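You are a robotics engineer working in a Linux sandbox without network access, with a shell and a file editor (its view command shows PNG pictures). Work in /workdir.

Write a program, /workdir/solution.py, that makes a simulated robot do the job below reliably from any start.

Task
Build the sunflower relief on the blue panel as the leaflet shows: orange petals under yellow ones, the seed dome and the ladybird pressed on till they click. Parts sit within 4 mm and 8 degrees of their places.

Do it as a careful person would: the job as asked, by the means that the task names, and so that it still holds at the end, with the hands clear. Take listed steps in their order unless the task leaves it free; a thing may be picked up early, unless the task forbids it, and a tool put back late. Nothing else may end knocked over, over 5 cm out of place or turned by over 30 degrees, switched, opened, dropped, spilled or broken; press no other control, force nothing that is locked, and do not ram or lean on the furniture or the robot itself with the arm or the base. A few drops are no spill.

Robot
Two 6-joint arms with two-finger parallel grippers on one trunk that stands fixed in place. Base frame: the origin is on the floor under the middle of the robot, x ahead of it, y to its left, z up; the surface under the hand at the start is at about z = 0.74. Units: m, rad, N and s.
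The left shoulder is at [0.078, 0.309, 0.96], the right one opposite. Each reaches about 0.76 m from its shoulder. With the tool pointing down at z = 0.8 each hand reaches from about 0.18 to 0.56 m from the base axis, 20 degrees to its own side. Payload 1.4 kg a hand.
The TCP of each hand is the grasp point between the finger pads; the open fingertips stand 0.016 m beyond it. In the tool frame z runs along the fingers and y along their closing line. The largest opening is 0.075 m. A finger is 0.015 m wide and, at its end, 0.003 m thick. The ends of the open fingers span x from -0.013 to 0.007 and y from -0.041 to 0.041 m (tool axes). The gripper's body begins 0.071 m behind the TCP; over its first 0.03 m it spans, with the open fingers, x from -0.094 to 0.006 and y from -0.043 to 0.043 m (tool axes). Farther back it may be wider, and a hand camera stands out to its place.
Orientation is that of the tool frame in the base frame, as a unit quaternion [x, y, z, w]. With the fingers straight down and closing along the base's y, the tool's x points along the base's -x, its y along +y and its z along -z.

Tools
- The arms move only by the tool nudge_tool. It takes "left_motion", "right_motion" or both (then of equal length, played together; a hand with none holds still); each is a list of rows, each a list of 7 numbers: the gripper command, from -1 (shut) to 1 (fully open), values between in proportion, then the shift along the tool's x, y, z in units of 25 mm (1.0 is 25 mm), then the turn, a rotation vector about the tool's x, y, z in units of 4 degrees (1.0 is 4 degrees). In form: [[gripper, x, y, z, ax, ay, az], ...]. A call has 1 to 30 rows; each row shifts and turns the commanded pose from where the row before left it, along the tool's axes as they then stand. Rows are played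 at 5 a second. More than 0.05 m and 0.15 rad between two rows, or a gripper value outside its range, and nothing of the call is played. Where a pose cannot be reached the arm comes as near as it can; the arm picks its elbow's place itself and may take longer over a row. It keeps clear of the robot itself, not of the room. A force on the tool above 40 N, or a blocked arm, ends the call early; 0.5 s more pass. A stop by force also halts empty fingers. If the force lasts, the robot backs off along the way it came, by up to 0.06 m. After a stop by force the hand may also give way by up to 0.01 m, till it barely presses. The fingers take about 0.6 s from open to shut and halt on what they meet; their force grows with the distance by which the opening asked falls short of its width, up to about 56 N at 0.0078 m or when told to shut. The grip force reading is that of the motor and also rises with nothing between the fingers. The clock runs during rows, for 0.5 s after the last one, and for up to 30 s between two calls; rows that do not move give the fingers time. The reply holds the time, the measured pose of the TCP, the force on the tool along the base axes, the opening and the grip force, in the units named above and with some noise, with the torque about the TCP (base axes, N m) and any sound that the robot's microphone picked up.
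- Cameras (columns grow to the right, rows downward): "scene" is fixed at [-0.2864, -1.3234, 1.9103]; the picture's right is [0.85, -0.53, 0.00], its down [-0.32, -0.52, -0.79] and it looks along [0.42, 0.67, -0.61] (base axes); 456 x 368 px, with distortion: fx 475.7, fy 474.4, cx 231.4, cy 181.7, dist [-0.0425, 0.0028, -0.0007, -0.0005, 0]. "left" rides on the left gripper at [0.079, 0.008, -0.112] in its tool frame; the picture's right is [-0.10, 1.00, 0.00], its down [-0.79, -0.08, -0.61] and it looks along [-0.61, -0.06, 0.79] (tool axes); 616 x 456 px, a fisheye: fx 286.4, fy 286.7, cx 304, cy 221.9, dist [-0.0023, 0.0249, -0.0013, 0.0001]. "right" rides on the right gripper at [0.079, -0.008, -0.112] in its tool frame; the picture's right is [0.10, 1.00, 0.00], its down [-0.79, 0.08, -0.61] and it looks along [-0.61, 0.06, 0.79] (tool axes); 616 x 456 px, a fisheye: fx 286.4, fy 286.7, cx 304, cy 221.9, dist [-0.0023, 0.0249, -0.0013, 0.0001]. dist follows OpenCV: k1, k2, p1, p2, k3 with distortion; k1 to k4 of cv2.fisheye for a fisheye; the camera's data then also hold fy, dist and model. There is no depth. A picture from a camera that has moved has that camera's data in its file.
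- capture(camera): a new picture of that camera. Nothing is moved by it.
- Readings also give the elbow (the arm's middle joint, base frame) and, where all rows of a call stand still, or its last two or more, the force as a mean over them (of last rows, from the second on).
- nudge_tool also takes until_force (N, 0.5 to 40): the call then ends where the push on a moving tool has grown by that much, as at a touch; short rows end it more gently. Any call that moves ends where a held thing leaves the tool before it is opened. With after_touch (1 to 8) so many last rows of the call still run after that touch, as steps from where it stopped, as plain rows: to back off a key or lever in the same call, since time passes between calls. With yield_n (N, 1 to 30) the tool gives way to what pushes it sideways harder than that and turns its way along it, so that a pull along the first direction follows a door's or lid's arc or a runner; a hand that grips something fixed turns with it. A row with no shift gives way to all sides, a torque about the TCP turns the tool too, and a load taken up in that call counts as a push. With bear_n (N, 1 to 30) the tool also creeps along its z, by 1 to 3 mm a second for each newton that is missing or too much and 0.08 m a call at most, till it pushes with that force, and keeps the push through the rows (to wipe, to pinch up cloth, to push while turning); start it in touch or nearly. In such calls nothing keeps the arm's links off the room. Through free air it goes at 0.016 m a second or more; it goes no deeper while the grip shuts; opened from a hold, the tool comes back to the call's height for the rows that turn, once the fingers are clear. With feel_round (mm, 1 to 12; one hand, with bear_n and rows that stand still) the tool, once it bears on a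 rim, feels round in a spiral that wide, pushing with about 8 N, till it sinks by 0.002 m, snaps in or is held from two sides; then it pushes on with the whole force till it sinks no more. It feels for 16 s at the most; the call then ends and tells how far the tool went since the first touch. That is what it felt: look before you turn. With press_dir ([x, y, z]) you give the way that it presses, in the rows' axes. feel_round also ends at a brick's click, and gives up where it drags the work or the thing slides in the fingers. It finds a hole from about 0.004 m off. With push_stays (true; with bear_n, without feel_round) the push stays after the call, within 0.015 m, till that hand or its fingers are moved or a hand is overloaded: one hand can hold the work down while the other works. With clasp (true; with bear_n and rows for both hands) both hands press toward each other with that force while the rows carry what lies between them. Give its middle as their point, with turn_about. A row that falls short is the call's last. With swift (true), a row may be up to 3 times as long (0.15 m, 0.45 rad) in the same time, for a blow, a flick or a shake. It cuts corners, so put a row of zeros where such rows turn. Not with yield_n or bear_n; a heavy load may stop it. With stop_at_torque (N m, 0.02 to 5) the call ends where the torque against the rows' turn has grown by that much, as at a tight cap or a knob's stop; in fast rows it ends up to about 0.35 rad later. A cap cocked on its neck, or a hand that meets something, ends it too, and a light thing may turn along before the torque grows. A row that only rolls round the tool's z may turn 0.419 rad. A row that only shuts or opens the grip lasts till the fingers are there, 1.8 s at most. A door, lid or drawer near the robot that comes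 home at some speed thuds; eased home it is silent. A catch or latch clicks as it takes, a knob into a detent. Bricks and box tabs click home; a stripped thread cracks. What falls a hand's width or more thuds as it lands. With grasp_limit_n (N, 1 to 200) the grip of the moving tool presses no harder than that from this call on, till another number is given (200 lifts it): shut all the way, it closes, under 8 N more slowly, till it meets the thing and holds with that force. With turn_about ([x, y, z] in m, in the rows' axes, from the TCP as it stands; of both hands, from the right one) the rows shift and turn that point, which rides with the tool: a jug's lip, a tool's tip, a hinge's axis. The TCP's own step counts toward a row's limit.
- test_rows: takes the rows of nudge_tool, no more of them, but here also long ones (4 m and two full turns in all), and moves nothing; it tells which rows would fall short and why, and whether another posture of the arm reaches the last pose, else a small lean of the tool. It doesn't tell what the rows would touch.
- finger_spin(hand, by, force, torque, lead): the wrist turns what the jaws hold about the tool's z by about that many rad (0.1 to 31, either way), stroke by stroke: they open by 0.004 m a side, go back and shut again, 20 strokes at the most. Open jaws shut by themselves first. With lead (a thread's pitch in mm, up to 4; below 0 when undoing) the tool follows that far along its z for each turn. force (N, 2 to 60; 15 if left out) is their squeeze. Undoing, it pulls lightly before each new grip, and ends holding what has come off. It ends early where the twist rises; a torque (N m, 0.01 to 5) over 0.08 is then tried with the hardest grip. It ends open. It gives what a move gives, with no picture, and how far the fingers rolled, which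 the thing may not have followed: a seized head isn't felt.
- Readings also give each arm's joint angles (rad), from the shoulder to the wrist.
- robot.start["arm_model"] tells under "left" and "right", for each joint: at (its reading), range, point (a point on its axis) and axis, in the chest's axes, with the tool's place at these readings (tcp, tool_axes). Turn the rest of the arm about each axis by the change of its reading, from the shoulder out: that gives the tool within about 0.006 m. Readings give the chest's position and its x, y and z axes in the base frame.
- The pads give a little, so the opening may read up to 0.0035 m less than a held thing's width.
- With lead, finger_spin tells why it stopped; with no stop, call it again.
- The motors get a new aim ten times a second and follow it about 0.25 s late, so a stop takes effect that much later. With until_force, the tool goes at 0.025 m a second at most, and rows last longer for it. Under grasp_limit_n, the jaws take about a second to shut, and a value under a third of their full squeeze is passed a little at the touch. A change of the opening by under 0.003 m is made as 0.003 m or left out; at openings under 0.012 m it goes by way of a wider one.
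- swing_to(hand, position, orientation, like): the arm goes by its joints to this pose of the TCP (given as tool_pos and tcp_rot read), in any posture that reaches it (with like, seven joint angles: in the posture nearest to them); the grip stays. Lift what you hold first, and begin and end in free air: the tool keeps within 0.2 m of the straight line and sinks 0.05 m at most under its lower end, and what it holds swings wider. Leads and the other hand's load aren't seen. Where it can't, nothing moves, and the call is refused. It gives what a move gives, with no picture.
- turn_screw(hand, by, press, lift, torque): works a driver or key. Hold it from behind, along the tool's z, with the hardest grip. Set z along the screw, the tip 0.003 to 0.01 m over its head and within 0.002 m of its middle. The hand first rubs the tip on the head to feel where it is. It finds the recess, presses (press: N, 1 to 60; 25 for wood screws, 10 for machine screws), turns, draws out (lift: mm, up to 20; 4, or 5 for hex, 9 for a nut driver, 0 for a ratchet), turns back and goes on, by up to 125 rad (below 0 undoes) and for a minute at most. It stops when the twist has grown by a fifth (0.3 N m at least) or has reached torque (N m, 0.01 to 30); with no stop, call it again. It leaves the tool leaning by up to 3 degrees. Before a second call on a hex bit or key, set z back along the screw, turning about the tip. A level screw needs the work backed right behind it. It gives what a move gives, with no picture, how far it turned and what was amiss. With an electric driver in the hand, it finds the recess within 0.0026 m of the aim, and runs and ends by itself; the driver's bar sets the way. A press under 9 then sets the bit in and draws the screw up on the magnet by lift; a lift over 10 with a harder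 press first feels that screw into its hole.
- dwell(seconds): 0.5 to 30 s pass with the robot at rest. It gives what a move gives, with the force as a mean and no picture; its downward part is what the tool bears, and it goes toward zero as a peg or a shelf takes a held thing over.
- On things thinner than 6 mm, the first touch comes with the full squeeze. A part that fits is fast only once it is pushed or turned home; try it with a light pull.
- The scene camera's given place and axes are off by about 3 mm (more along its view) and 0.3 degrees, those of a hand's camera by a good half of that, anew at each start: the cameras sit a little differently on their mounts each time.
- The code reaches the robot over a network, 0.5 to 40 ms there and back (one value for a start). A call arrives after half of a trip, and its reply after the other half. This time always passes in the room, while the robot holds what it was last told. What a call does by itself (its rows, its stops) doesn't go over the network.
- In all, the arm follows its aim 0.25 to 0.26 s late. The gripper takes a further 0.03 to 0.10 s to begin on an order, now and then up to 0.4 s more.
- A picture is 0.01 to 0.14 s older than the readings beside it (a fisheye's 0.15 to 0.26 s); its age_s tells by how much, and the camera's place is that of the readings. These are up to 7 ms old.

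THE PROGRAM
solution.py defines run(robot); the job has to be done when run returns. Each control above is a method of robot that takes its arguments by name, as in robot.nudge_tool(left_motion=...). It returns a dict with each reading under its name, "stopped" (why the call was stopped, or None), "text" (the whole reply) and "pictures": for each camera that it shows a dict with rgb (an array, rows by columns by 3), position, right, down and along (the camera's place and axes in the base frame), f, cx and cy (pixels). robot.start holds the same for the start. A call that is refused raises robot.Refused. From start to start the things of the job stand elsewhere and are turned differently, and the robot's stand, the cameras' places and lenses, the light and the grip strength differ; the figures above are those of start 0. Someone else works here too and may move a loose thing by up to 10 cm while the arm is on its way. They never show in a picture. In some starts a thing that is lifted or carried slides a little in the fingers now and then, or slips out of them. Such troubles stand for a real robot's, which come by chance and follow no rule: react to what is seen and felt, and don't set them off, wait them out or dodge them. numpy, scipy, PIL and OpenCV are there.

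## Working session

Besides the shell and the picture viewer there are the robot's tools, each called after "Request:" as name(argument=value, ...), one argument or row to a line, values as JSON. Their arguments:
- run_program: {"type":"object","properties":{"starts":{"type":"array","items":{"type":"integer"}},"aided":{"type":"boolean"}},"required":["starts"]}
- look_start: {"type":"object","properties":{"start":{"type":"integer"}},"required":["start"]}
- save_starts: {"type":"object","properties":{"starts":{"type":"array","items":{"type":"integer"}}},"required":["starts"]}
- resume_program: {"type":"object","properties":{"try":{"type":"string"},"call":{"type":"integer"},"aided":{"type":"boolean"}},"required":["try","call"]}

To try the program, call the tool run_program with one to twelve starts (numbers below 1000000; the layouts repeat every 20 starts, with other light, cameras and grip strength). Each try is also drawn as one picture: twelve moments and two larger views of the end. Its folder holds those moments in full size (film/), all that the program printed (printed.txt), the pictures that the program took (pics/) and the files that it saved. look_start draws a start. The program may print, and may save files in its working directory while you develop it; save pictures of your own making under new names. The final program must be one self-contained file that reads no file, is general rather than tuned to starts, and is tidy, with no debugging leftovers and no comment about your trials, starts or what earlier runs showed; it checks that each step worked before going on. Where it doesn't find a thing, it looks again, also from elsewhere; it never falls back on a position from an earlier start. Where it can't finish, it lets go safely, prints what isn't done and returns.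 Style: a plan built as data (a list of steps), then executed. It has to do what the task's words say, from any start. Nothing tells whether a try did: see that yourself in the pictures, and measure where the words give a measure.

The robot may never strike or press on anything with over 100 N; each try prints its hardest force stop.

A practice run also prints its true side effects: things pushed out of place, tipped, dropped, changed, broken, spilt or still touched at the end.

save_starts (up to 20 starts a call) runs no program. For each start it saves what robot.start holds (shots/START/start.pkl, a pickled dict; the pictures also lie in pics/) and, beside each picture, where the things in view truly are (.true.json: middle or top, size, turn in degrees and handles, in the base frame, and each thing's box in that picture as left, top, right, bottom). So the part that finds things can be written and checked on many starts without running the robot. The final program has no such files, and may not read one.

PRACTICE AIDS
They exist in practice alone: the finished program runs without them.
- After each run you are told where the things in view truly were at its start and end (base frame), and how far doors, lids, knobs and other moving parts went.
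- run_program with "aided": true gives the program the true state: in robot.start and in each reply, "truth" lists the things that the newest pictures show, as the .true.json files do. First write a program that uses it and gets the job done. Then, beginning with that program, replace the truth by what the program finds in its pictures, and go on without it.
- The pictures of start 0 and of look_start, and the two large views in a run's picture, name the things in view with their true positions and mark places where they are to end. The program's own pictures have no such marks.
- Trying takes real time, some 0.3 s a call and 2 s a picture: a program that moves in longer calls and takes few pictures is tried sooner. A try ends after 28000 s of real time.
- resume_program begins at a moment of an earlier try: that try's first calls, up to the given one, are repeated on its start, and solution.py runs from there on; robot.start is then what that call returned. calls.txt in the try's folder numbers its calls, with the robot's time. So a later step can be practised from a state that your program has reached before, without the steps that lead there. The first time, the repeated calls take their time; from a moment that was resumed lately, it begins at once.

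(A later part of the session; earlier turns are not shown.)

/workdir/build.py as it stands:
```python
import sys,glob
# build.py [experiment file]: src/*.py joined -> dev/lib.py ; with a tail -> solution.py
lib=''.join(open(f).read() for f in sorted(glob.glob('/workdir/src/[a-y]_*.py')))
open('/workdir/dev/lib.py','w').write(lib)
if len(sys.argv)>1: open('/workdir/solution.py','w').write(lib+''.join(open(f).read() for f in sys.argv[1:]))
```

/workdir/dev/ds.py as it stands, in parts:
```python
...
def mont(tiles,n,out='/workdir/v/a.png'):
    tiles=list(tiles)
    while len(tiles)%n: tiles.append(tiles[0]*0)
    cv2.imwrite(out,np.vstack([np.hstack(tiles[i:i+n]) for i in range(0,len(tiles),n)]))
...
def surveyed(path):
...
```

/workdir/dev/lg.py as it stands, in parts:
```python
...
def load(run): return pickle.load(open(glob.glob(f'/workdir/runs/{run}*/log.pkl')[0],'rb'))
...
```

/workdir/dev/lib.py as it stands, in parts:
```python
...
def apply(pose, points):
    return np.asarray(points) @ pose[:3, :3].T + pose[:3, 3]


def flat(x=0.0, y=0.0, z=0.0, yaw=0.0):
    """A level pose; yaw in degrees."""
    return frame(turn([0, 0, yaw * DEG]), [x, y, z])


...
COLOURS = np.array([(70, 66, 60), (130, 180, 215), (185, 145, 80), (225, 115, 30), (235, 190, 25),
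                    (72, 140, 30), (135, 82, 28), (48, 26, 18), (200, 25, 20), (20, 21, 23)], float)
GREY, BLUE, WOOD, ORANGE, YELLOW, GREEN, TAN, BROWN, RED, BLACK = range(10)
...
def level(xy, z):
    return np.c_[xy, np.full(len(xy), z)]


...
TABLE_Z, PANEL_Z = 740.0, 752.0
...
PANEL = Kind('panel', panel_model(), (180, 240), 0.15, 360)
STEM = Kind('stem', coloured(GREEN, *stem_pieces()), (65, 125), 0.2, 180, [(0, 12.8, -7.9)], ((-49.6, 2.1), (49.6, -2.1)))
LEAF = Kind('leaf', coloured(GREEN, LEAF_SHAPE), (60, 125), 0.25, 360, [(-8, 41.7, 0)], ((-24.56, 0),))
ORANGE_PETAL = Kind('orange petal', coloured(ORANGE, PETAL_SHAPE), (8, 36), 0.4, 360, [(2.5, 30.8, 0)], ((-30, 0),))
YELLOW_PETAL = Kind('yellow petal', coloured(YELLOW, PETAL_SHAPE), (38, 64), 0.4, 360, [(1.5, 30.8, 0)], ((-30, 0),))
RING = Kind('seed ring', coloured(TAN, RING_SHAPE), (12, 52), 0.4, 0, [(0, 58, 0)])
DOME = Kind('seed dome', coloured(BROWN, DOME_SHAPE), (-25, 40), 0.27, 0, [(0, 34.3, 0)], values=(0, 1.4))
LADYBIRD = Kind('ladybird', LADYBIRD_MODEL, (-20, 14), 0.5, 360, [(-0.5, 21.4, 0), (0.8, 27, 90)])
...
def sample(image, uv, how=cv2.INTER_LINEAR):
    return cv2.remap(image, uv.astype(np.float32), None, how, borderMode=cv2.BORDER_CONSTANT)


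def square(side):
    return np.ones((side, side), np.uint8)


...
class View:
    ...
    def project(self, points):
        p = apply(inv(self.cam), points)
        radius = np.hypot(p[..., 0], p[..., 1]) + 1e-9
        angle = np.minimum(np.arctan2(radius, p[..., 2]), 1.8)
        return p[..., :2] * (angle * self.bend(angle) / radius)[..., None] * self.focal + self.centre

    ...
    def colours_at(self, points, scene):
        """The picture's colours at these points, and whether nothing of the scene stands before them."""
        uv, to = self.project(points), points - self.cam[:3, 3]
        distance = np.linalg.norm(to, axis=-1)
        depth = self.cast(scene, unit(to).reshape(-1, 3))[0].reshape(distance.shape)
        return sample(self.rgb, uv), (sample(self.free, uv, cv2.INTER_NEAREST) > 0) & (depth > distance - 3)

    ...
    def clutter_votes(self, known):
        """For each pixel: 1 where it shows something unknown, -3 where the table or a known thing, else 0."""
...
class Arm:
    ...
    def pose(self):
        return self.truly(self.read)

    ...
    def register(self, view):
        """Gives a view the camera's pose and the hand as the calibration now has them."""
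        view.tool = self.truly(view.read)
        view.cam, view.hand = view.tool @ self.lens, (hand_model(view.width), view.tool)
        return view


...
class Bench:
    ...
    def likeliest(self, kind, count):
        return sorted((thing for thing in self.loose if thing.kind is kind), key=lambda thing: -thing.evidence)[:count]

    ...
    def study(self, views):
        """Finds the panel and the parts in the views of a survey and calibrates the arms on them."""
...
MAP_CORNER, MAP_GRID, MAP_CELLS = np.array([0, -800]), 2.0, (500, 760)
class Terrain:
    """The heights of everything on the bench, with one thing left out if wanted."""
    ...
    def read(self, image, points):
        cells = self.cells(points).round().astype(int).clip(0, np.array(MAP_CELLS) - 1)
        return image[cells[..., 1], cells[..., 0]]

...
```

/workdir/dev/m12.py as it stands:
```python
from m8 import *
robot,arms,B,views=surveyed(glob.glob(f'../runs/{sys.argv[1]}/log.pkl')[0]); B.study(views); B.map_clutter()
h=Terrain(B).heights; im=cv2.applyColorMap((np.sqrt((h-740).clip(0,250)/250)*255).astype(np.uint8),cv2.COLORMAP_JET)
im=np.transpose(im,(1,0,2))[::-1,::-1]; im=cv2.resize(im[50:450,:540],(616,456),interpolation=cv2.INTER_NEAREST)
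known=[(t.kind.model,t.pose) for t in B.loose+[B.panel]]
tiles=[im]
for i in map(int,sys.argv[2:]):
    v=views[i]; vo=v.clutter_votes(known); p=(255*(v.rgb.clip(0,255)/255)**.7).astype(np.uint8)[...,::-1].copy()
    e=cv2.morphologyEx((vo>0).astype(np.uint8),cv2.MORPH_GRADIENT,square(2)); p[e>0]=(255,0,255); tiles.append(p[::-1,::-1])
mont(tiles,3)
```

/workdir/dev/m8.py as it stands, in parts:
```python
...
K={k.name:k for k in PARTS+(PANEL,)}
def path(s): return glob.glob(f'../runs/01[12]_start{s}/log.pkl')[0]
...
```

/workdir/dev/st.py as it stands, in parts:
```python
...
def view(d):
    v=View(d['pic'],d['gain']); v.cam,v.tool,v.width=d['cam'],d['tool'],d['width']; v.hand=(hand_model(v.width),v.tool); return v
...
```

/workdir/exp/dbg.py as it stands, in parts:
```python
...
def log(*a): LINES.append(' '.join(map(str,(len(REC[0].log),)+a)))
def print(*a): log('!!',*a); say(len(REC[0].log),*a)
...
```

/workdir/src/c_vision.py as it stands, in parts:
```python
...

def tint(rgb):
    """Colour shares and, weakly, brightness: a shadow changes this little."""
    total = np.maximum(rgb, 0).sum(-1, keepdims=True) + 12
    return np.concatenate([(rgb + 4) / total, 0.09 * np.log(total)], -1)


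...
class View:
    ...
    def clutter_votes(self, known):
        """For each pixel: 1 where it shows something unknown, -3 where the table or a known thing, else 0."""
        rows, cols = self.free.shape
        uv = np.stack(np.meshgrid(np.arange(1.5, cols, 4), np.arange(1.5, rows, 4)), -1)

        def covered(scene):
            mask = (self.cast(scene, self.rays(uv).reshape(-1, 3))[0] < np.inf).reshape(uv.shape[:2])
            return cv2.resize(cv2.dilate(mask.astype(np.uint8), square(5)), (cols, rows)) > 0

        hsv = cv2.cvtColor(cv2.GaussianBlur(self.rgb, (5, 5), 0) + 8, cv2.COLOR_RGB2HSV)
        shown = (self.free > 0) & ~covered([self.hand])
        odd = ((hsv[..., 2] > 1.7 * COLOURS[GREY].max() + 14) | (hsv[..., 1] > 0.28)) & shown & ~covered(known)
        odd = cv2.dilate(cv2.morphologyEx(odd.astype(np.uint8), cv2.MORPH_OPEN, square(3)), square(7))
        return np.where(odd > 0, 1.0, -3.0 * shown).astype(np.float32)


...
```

View /workdir/v/a.png

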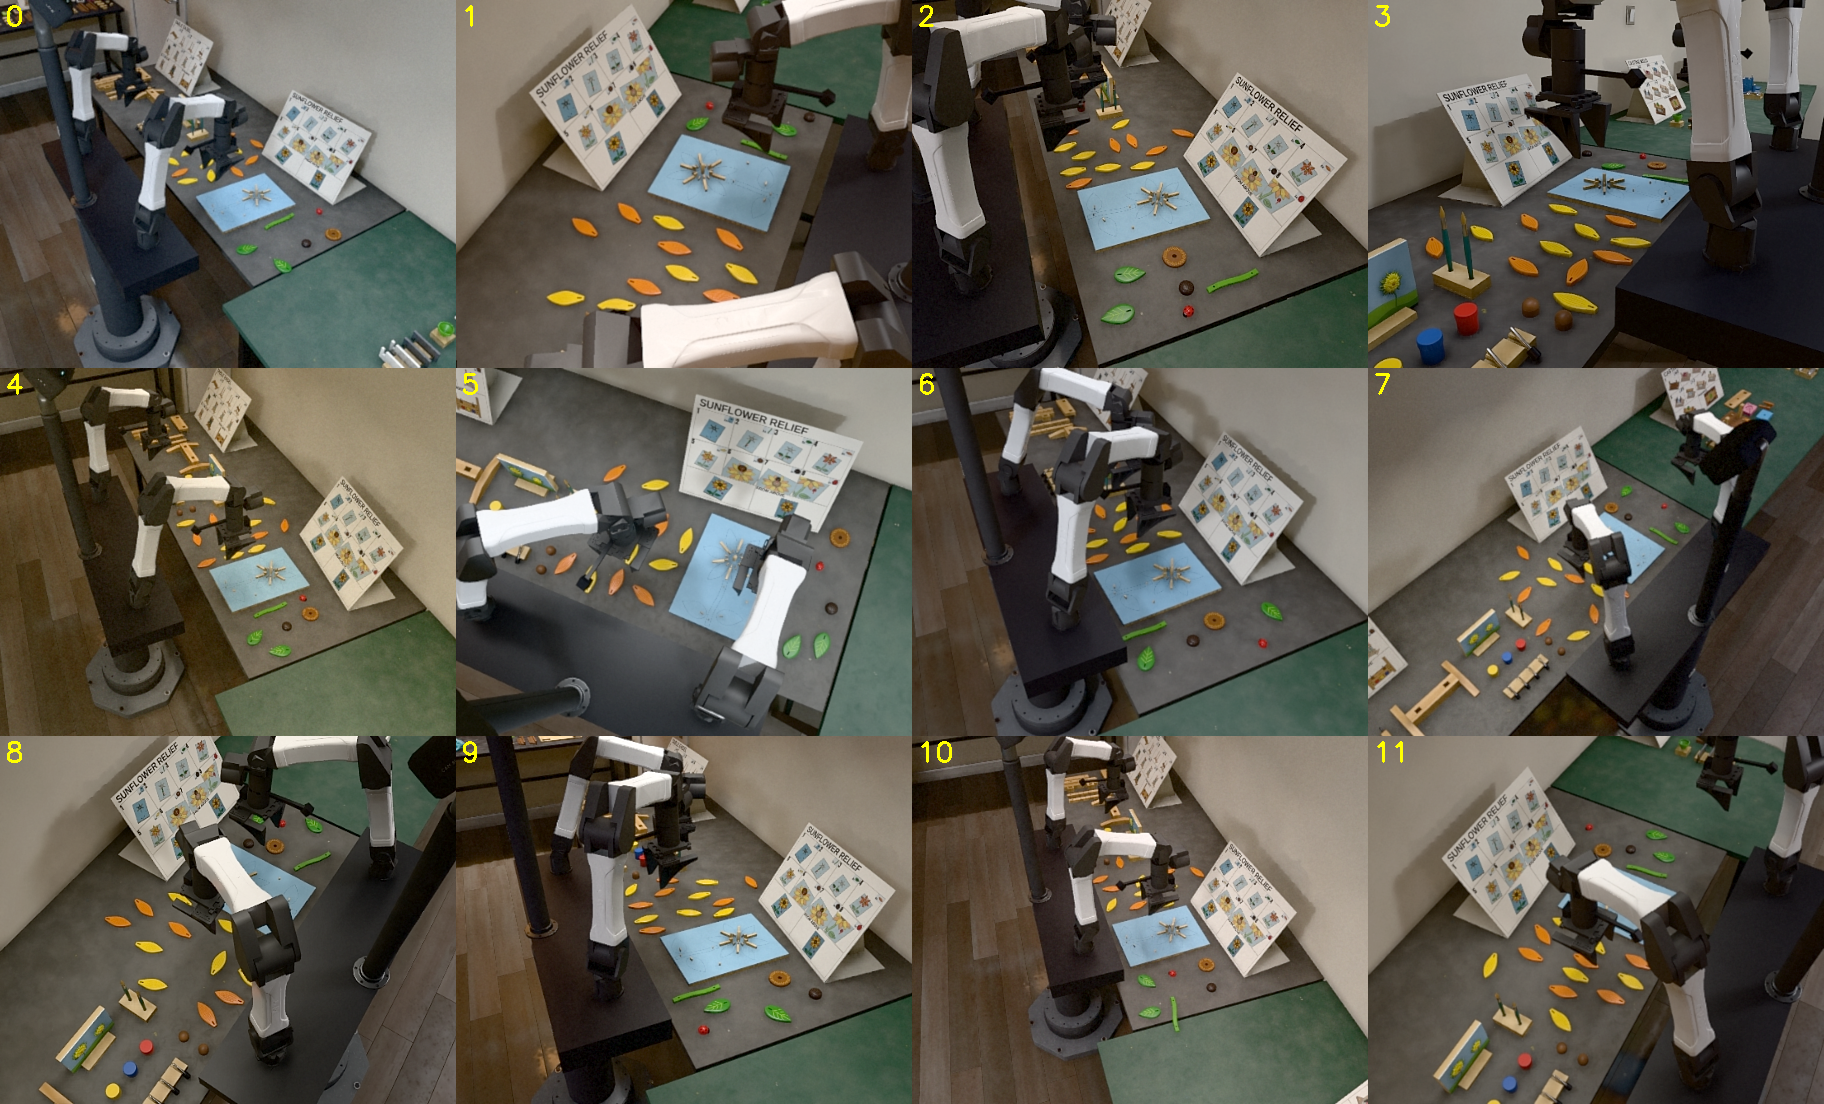

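View /workdir/v/b.png

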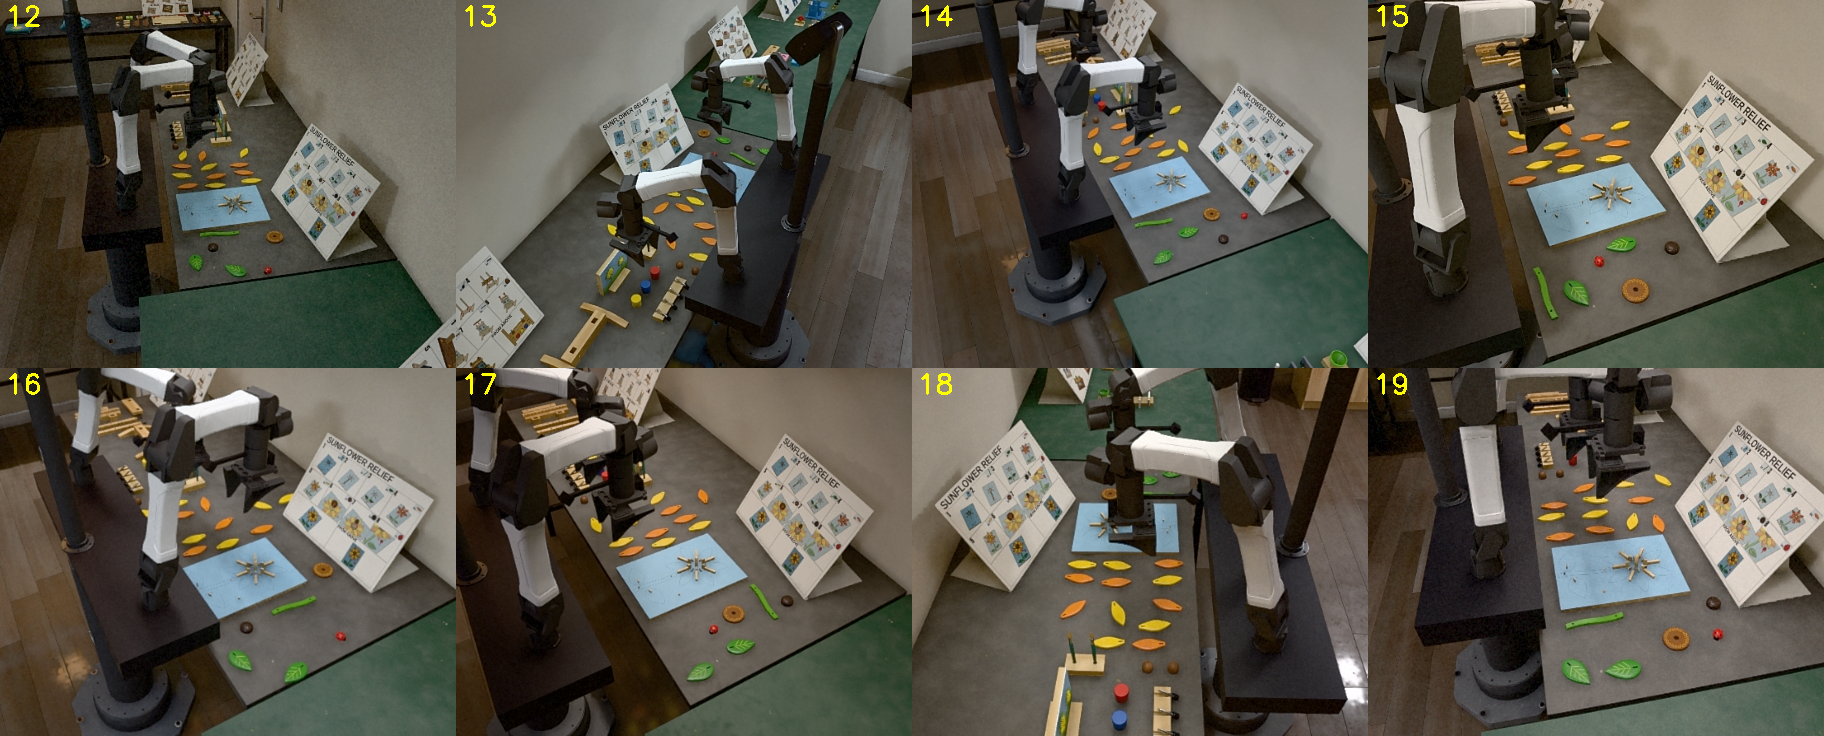

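```bash
cd /workdir/dev && python m12.py 013_start1 8 9 12 13 14
```

```text
(no output)
```

View /workdir/v/a.png

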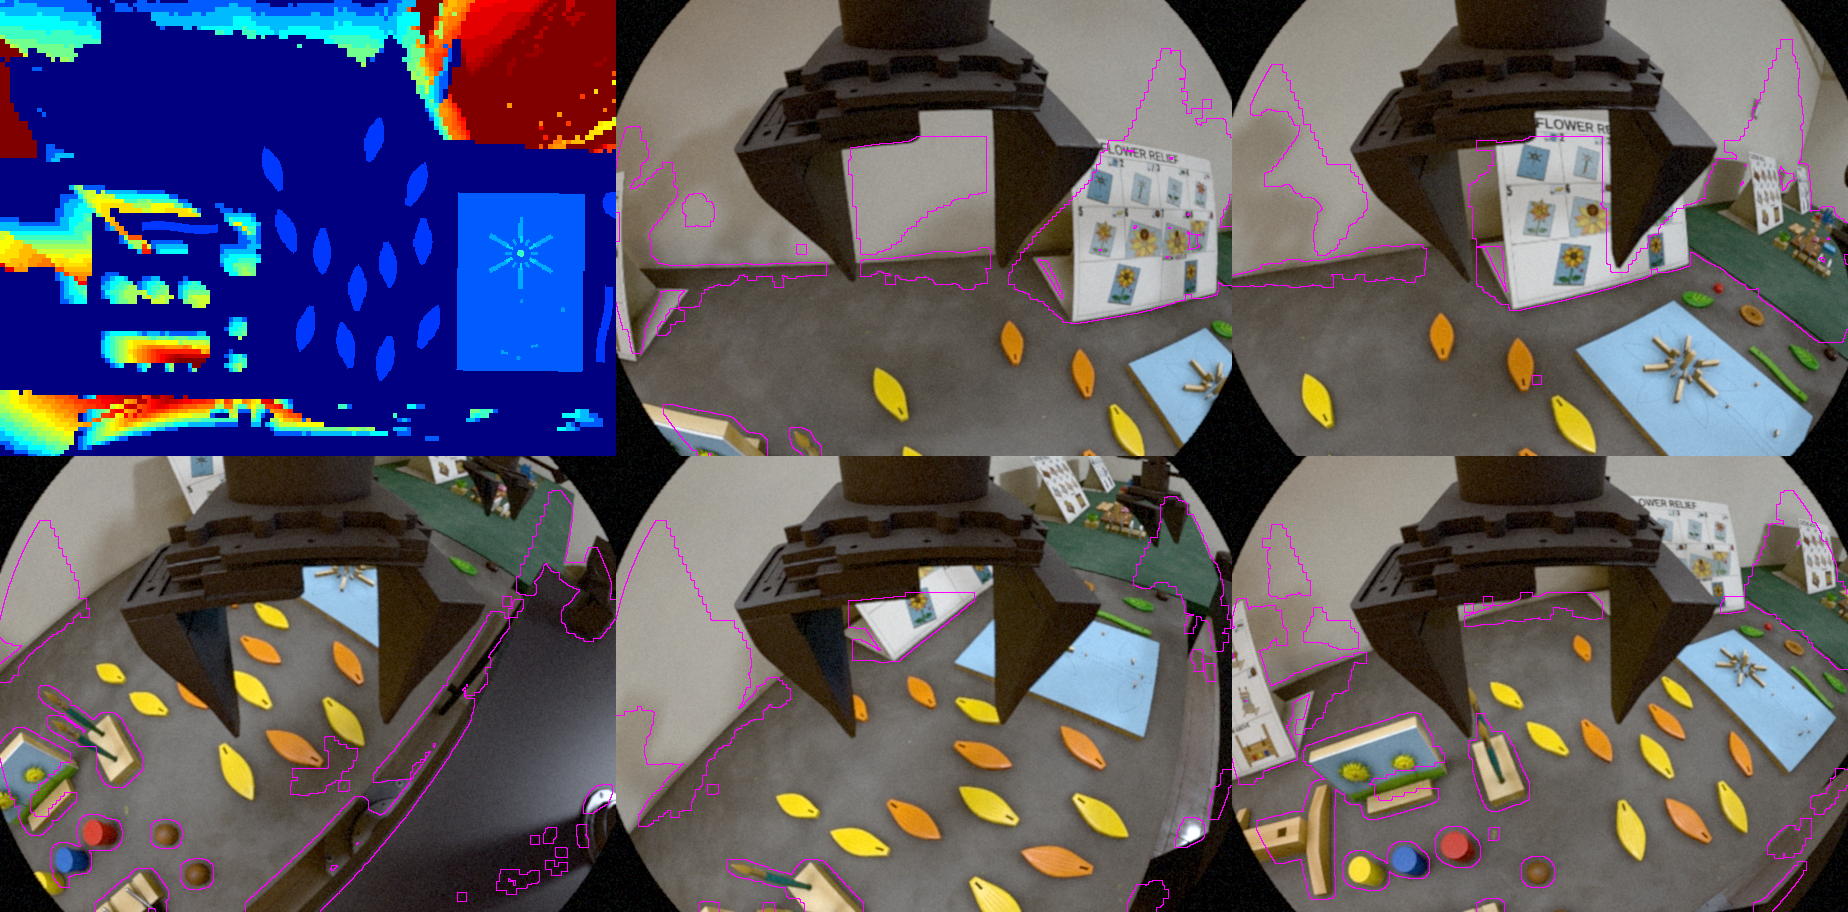

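```bash
cd /workdir/dev && cat > sv.py <<'E'
# caches studied surveys
from m8 import *
import os
def bench(name):
    f=f'/tmp/B_{name}.pkl'
    if not os.path.exists(f):
        p=path(int(name)) if name.isdigit() else glob.glob(f'../runs/{name}/log.pkl')[0]
        robot,arms,B,views=surveyed(p); B.study(views)
        for a in arms: a.robot=None
        class P(pickle.Pickler):
            def persistent_id(s,o): return o.name if isinstance(o,Kind) else 'relief' if o is PANEL.model else None
        P(open(f,'wb')).dump(B)
    class U(pickle.Unpickler):
        def persistent_load(s,n): return PANEL.model if n=='relief' else K[n]
    return U(open(f,'rb')).load()
def mapimg(B):
    h=Terrain(B).heights; im=cv2.applyColorMap((np.sqrt((h-740).clip(0,250)/250)*255).astype(np.uint8),cv2.COLORMAP_JET)
    return np.transpose(im,(1,0,2))[::-1,::-1][70:430,130:730].copy()
if __name__=='__main__':
    for n in sys.argv[1:]: bench(n)
E
(python sv.py 0 1 2 3 4 5 6 7 8 9 013_start1 & python sv.py 10 11 12 13 14 15 16 17 18 19; wait); ls -la /tmp/B_* | head -3
```

```text
-rw-r--r-- 1 agent agent 58533516 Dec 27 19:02 /tmp/B_0.pkl
-rw-r--r-- 1 agent agent 72043026 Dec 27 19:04 /tmp/B_013_start1.pkl
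-rw-r--r-- 1 agent agent 58541096 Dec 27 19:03 /tmp/B_1.pkl
```

```bash
cd /workdir/dev && cat > m18.py <<'E'
from sv import *
import lib
COUNT={STEM:1,LEAF:2,ORANGE_PETAL:6,YELLOW_PETAL:6,RING:1,DOME:1,LADYBIRD:1}
def clutter(B,dil,neg,d0):
    known=[(t.kind.model,t.pose) for k,n in COUNT.items() for t in B.likeliest(k,n)]+[(PANEL.model,B.panel.pose)]
    votes=[]
    for v in B.survey:
        vo=v.arm.register(v).clutter_votes(known); odd=cv2.dilate((vo>0).astype(np.uint8),square(dil))>0
        votes.append(np.where(odd,1,vo/3*neg).astype(np.float32))
    x, y = np.meshgrid(*(start + MAP_GRID * np.arange(1.5, cells, 4) for start, cells in zip(MAP_CORNER, MAP_CELLS)))
    heights, solid = np.full(x.shape, TABLE_Z, np.float32), np.ones(x.shape, bool)
    for z in TABLE_Z + np.arange(6, 300, 12):
        if solid.any():
            points = level(np.c_[x[solid], y[solid]], z)[None]
            solid[solid] = sum(sample(vote, view.project(points), cv2.INTER_NEAREST)[0]/(1+(np.linalg.norm(points[0]-view.cam[:3,3],axis=1)/d0)**4) for view, vote in zip(B.survey, votes)) > 0
            heights[solid] = z + 6
    B.clutter = cv2.resize(heights, MAP_CELLS, interpolation=cv2.INTER_NEAREST)
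T=[]
for n in sys.argv[1:]:
    B=bench(n)
    for a in ((1,3,1e4),(1,3,300),(5,2,300)):
        clutter(B,*a); T.append(mapimg(B))
mont(T,3)
E
python m18.py 013_start1 3 8 18
```

```text
(no output)
```

View /workdir/v/a.png

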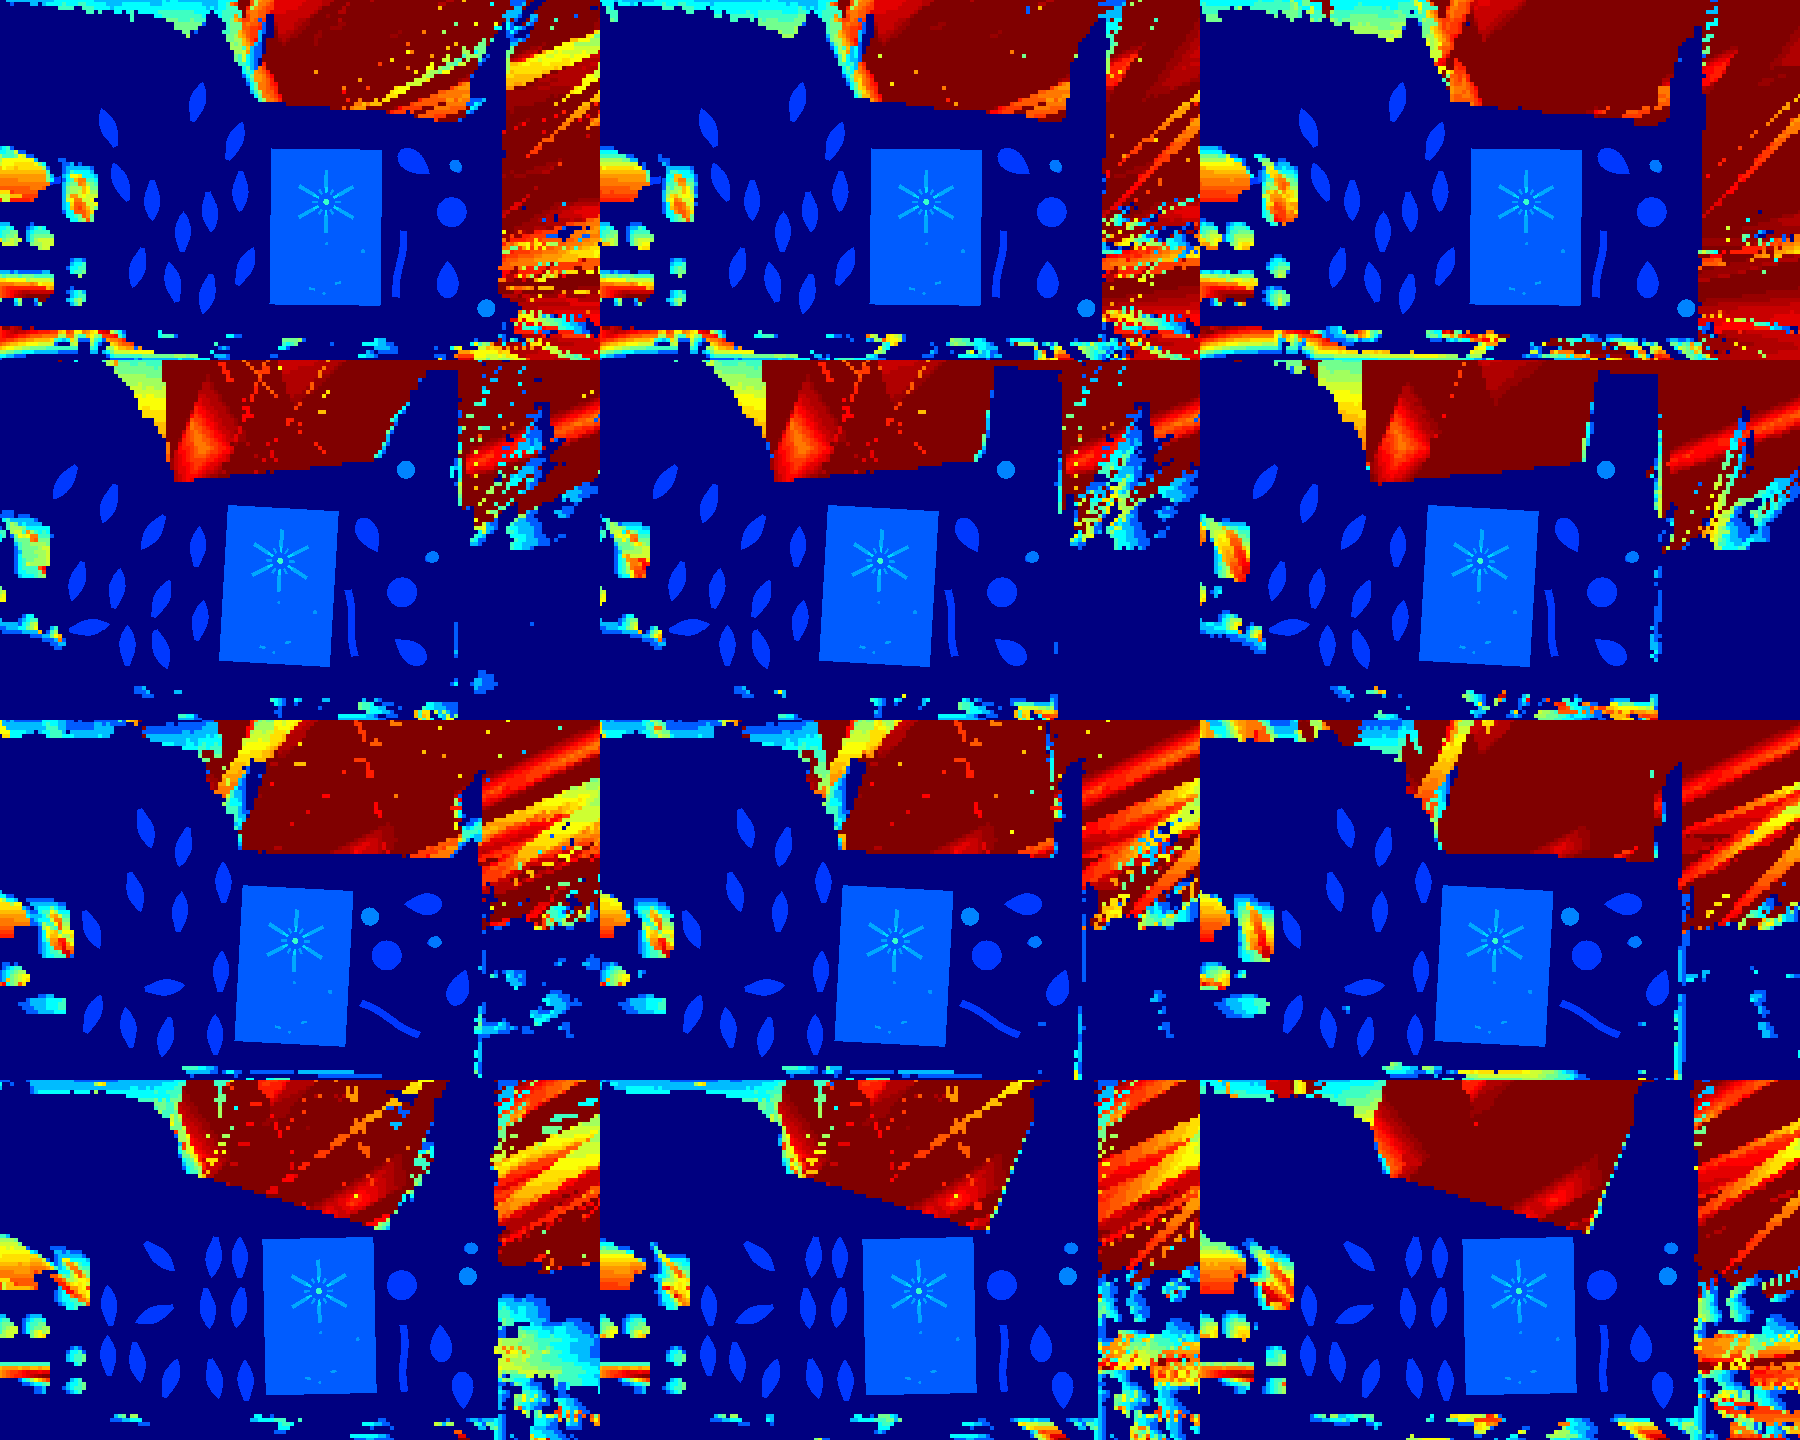

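```bash
cd /workdir && python - <<'E'
import re
def sub(f,a,b):
    s=open(f).read(); assert s.count(a)==1,(f,a,s.count(a)); open(f,'w').write(s.replace(a,b))
f='src/c_vision.py'
sub(f,'''        """For each pixel: 1 where it shows something unknown, -3 where the table or a known thing, else 0."""''',
'''        """For each pixel: 1 where it shows something unknown, -2 where a bare top or a known thing, else 0."""''')
sub(f,'''        odd = ((hsv[..., 2] > 1.7 * COLOURS[GREY].max() + 14) | (hsv[..., 1] > 0.28)) & shown & ~covered(known)
        odd = cv2.dilate(cv2.morphologyEx(odd.astype(np.uint8), cv2.MORPH_OPEN, square(3)), square(7))
        return np.where(odd > 0, 1.0, -3.0 * shown).astype(np.float32)
''','''        bright, tinged = hsv[..., 2] > 1.7 * COLOURS[GREY].max() + 14, hsv[..., 1] > 0.28
        coloured_top = cv2.dilate(opened(tinged & ~bright & shown, 21), square(9)) > 0
        odd = opened((bright | (tinged & ~coloured_top)) & shown & ~covered(known), 3)
        return np.where(cv2.dilate(odd, square(9)) > 0, 1.0, -2.0 * shown).astype(np.float32)
''')
sub(f,'''def tint(rgb):''','''def opened(mask, side):
    """What is left of the mask without its narrow bits."""
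    return cv2.morphologyEx(mask.astype(np.uint8), cv2.MORPH_OPEN, square(side))


def tint(rgb):''')
E
python build.py && cd dev && sed -i 's/for a in ((1,3,1e4),(1,3,300),(5,2,300)):/for a in ((1,3,1e4),):/' m18.py && python m18.py 013_start1 0 3 4 5 8 10 11 13 16 18 19
```

```text
(no output)
```

View /workdir/v/a.png

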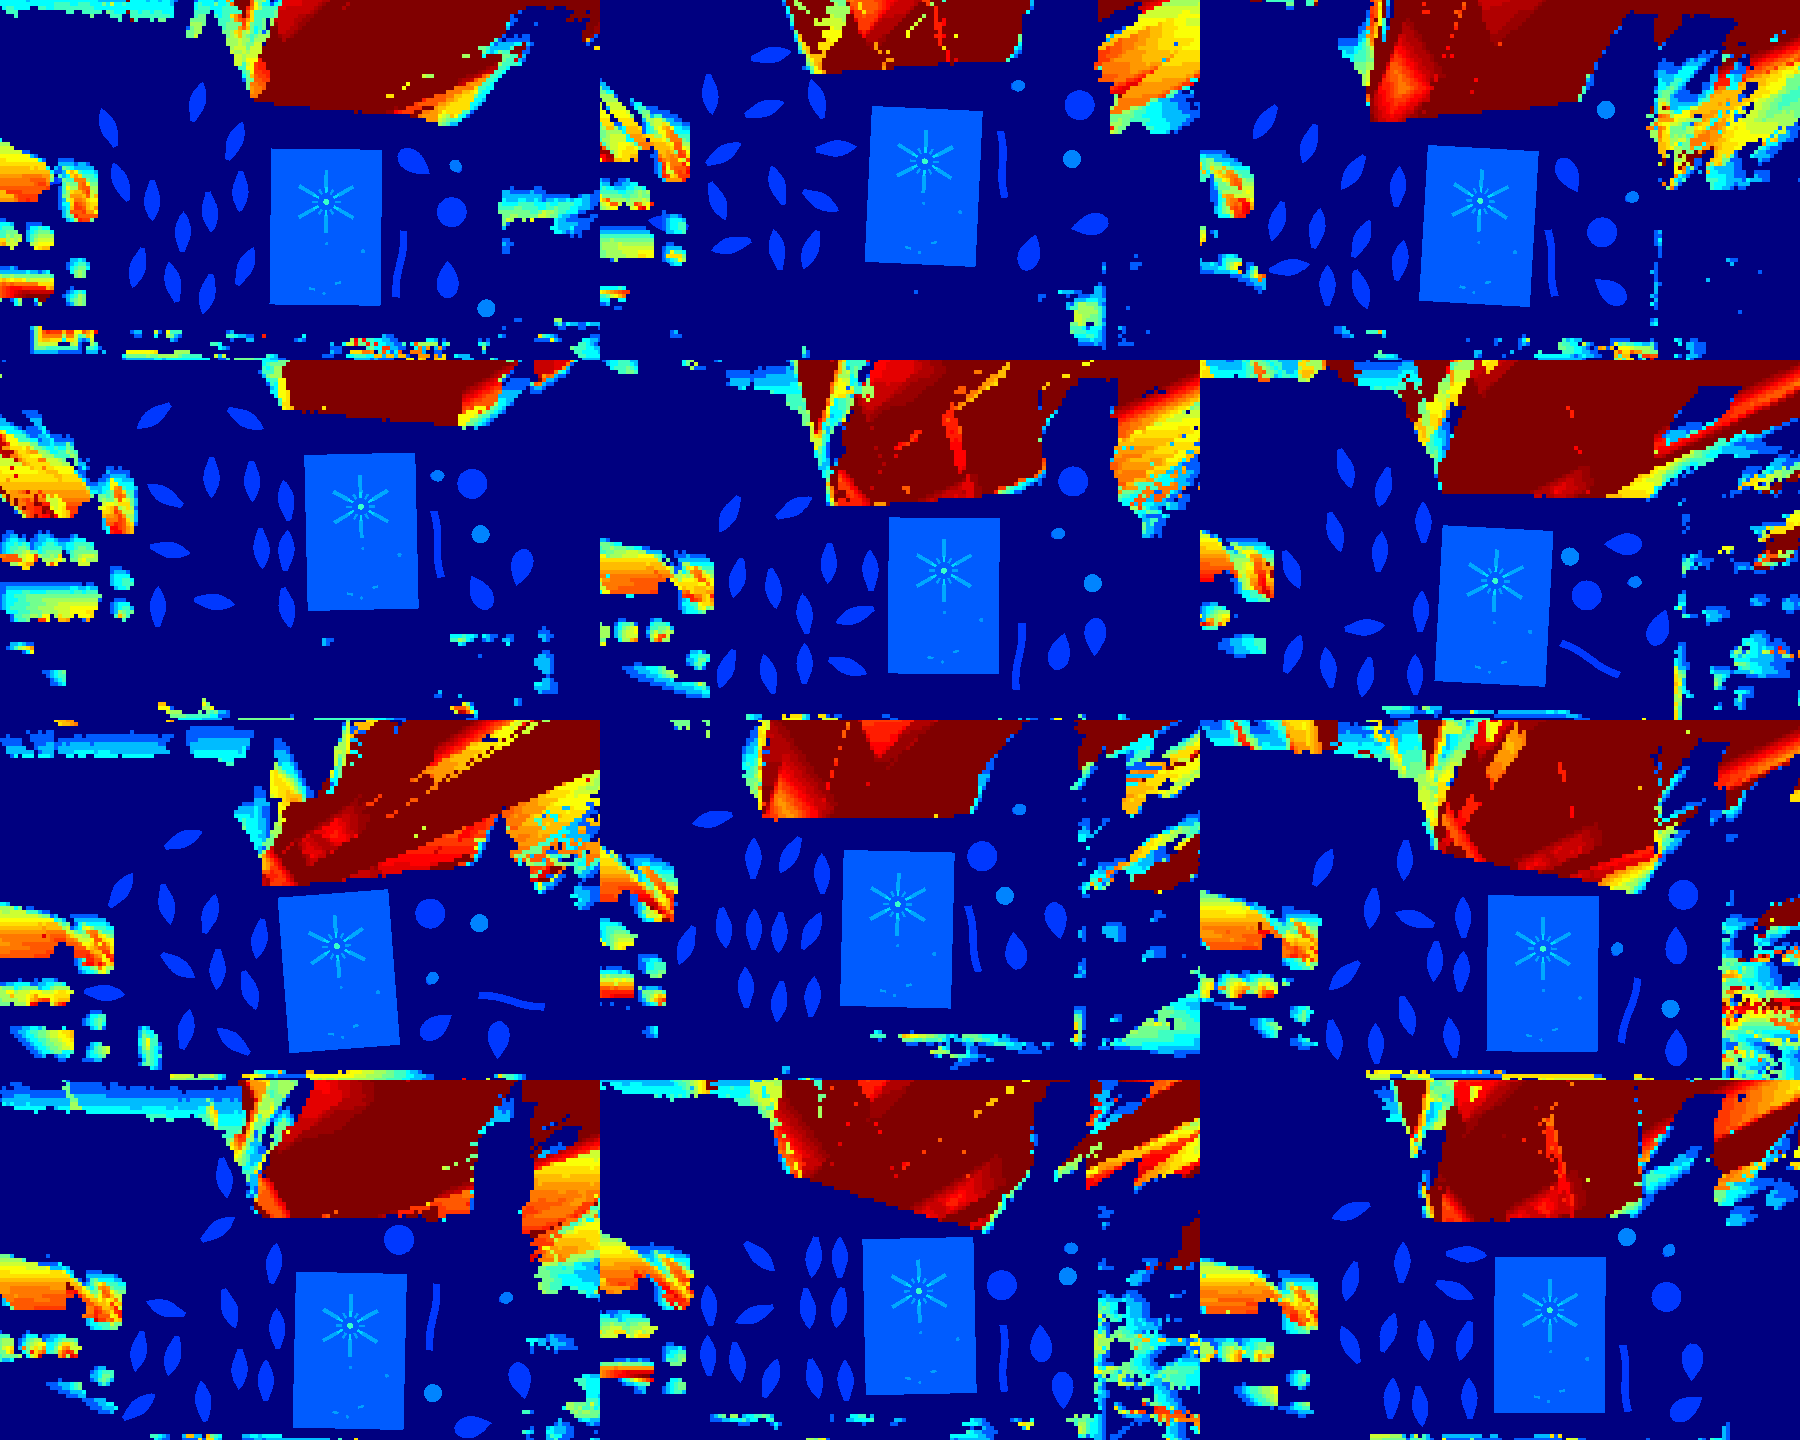

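```bash
cd /workdir/dev && cat > m19.py <<'E'
from sv import *
for n in ['013_start1']+[str(i) for i in range(20)]:
    B=bench(n); out=[]
    for th in B.likeliest(DOME,9):
        vals=[]
        for v in B.survey:
            v.arm.register(v)
            if not any(s.read is v.read and s.thing is th for s in B.sightings): continue
            rgb,cl=v.colours_at(apply(th.pose,DOME.points[DOME.points[:,2]>10])[None],[v.hand]); vals.append(np.percentile(rgb[cl].max(1),30)/70)
        out.append(f'{th.pose[:2,3].round()} {np.round(vals,2)}')
    print(n,*out)
    # knobs: anything brown near
B=bench('013_start1')
for v in B.survey:
    v.arm.register(v); rgb,cl=v.colours_at(apply(flat(267.6,314.4,740),DOME.points[DOME.points[:,2]>14])[None],[v.hand])
    if cl.any(): print(np.percentile(rgb[cl].max(1),30)/70,np.median(rgb[cl],0))
E
python m19.py
```

```text
013_start1 [ 242. -514.] [0.48 0.5 ]
0 [ 541. -485.] [0.55 0.41 0.54 0.55] [349. 313.] [1.11]
1 [ 242. -514.] [0.51 0.49]
2 [ 472. -396.] [0.68 0.63 0.53 0.48 0.61 0.72 0.5 ]
3 [ 640. -353.] [0.71 0.58 0.75 0.47]
4 [ 511. -502.] [0.71 0.63 0.49 0.65 0.65 0.8 ]
5 [ 413. -527.] [0.59 0.51 0.53 0.5  0.62]
6 [ 333. -416.] [0.67 0.51 0.69 0.53 0.71 0.6 ]
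7 [ 454. -285.] [0.7  0.73 0.67 0.4  0.49 0.65 0.6  0.51]
8 [ 466. -281.] [0.81 0.67 0.61 0.53 0.54 0.69 0.67 0.65 0.63]
9 [ 582. -386.] [0.7  0.6  0.51 0.76 0.42]
10 [ 453. -500.] [0.51 0.46 0.6  0.67]
11 [ 507. -351.] [0.66 0.66 0.55 0.44 0.82 0.62 0.54]
12 [ 320. -427.] [0.55 0.46 0.53 0.52 0.5 ]
13 [ 281. -482.] [0.52 0.49 0.52]
14 [ 480. -573.] [0.66 0.54 0.41 0.62 0.53] [301. 217.] [1.09]
15 [ 523. -288.] [0.82 0.66 0.72 0.71 0.82 0.61 0.57]
16 [ 233. -407.] [0.51 0.44 0.55]
17 [ 668. -407.] [0.5  0.53]
18 [ 466. -477.] [0.64 0.56 0.37 0.62 0.67 0.65]
19 [ 545. -395.] [0.59 0.48 0.47 0.67 0.53]
0.9808684 [84.68 50.49 25.69]
0.74870837 [52.62 43.71 36.65]
0.9449092 [69.7  53.14 38.08]
1.014513 [72.9  56.92 32.25]
0.74205613 [53.91 42.68 34.91]
```

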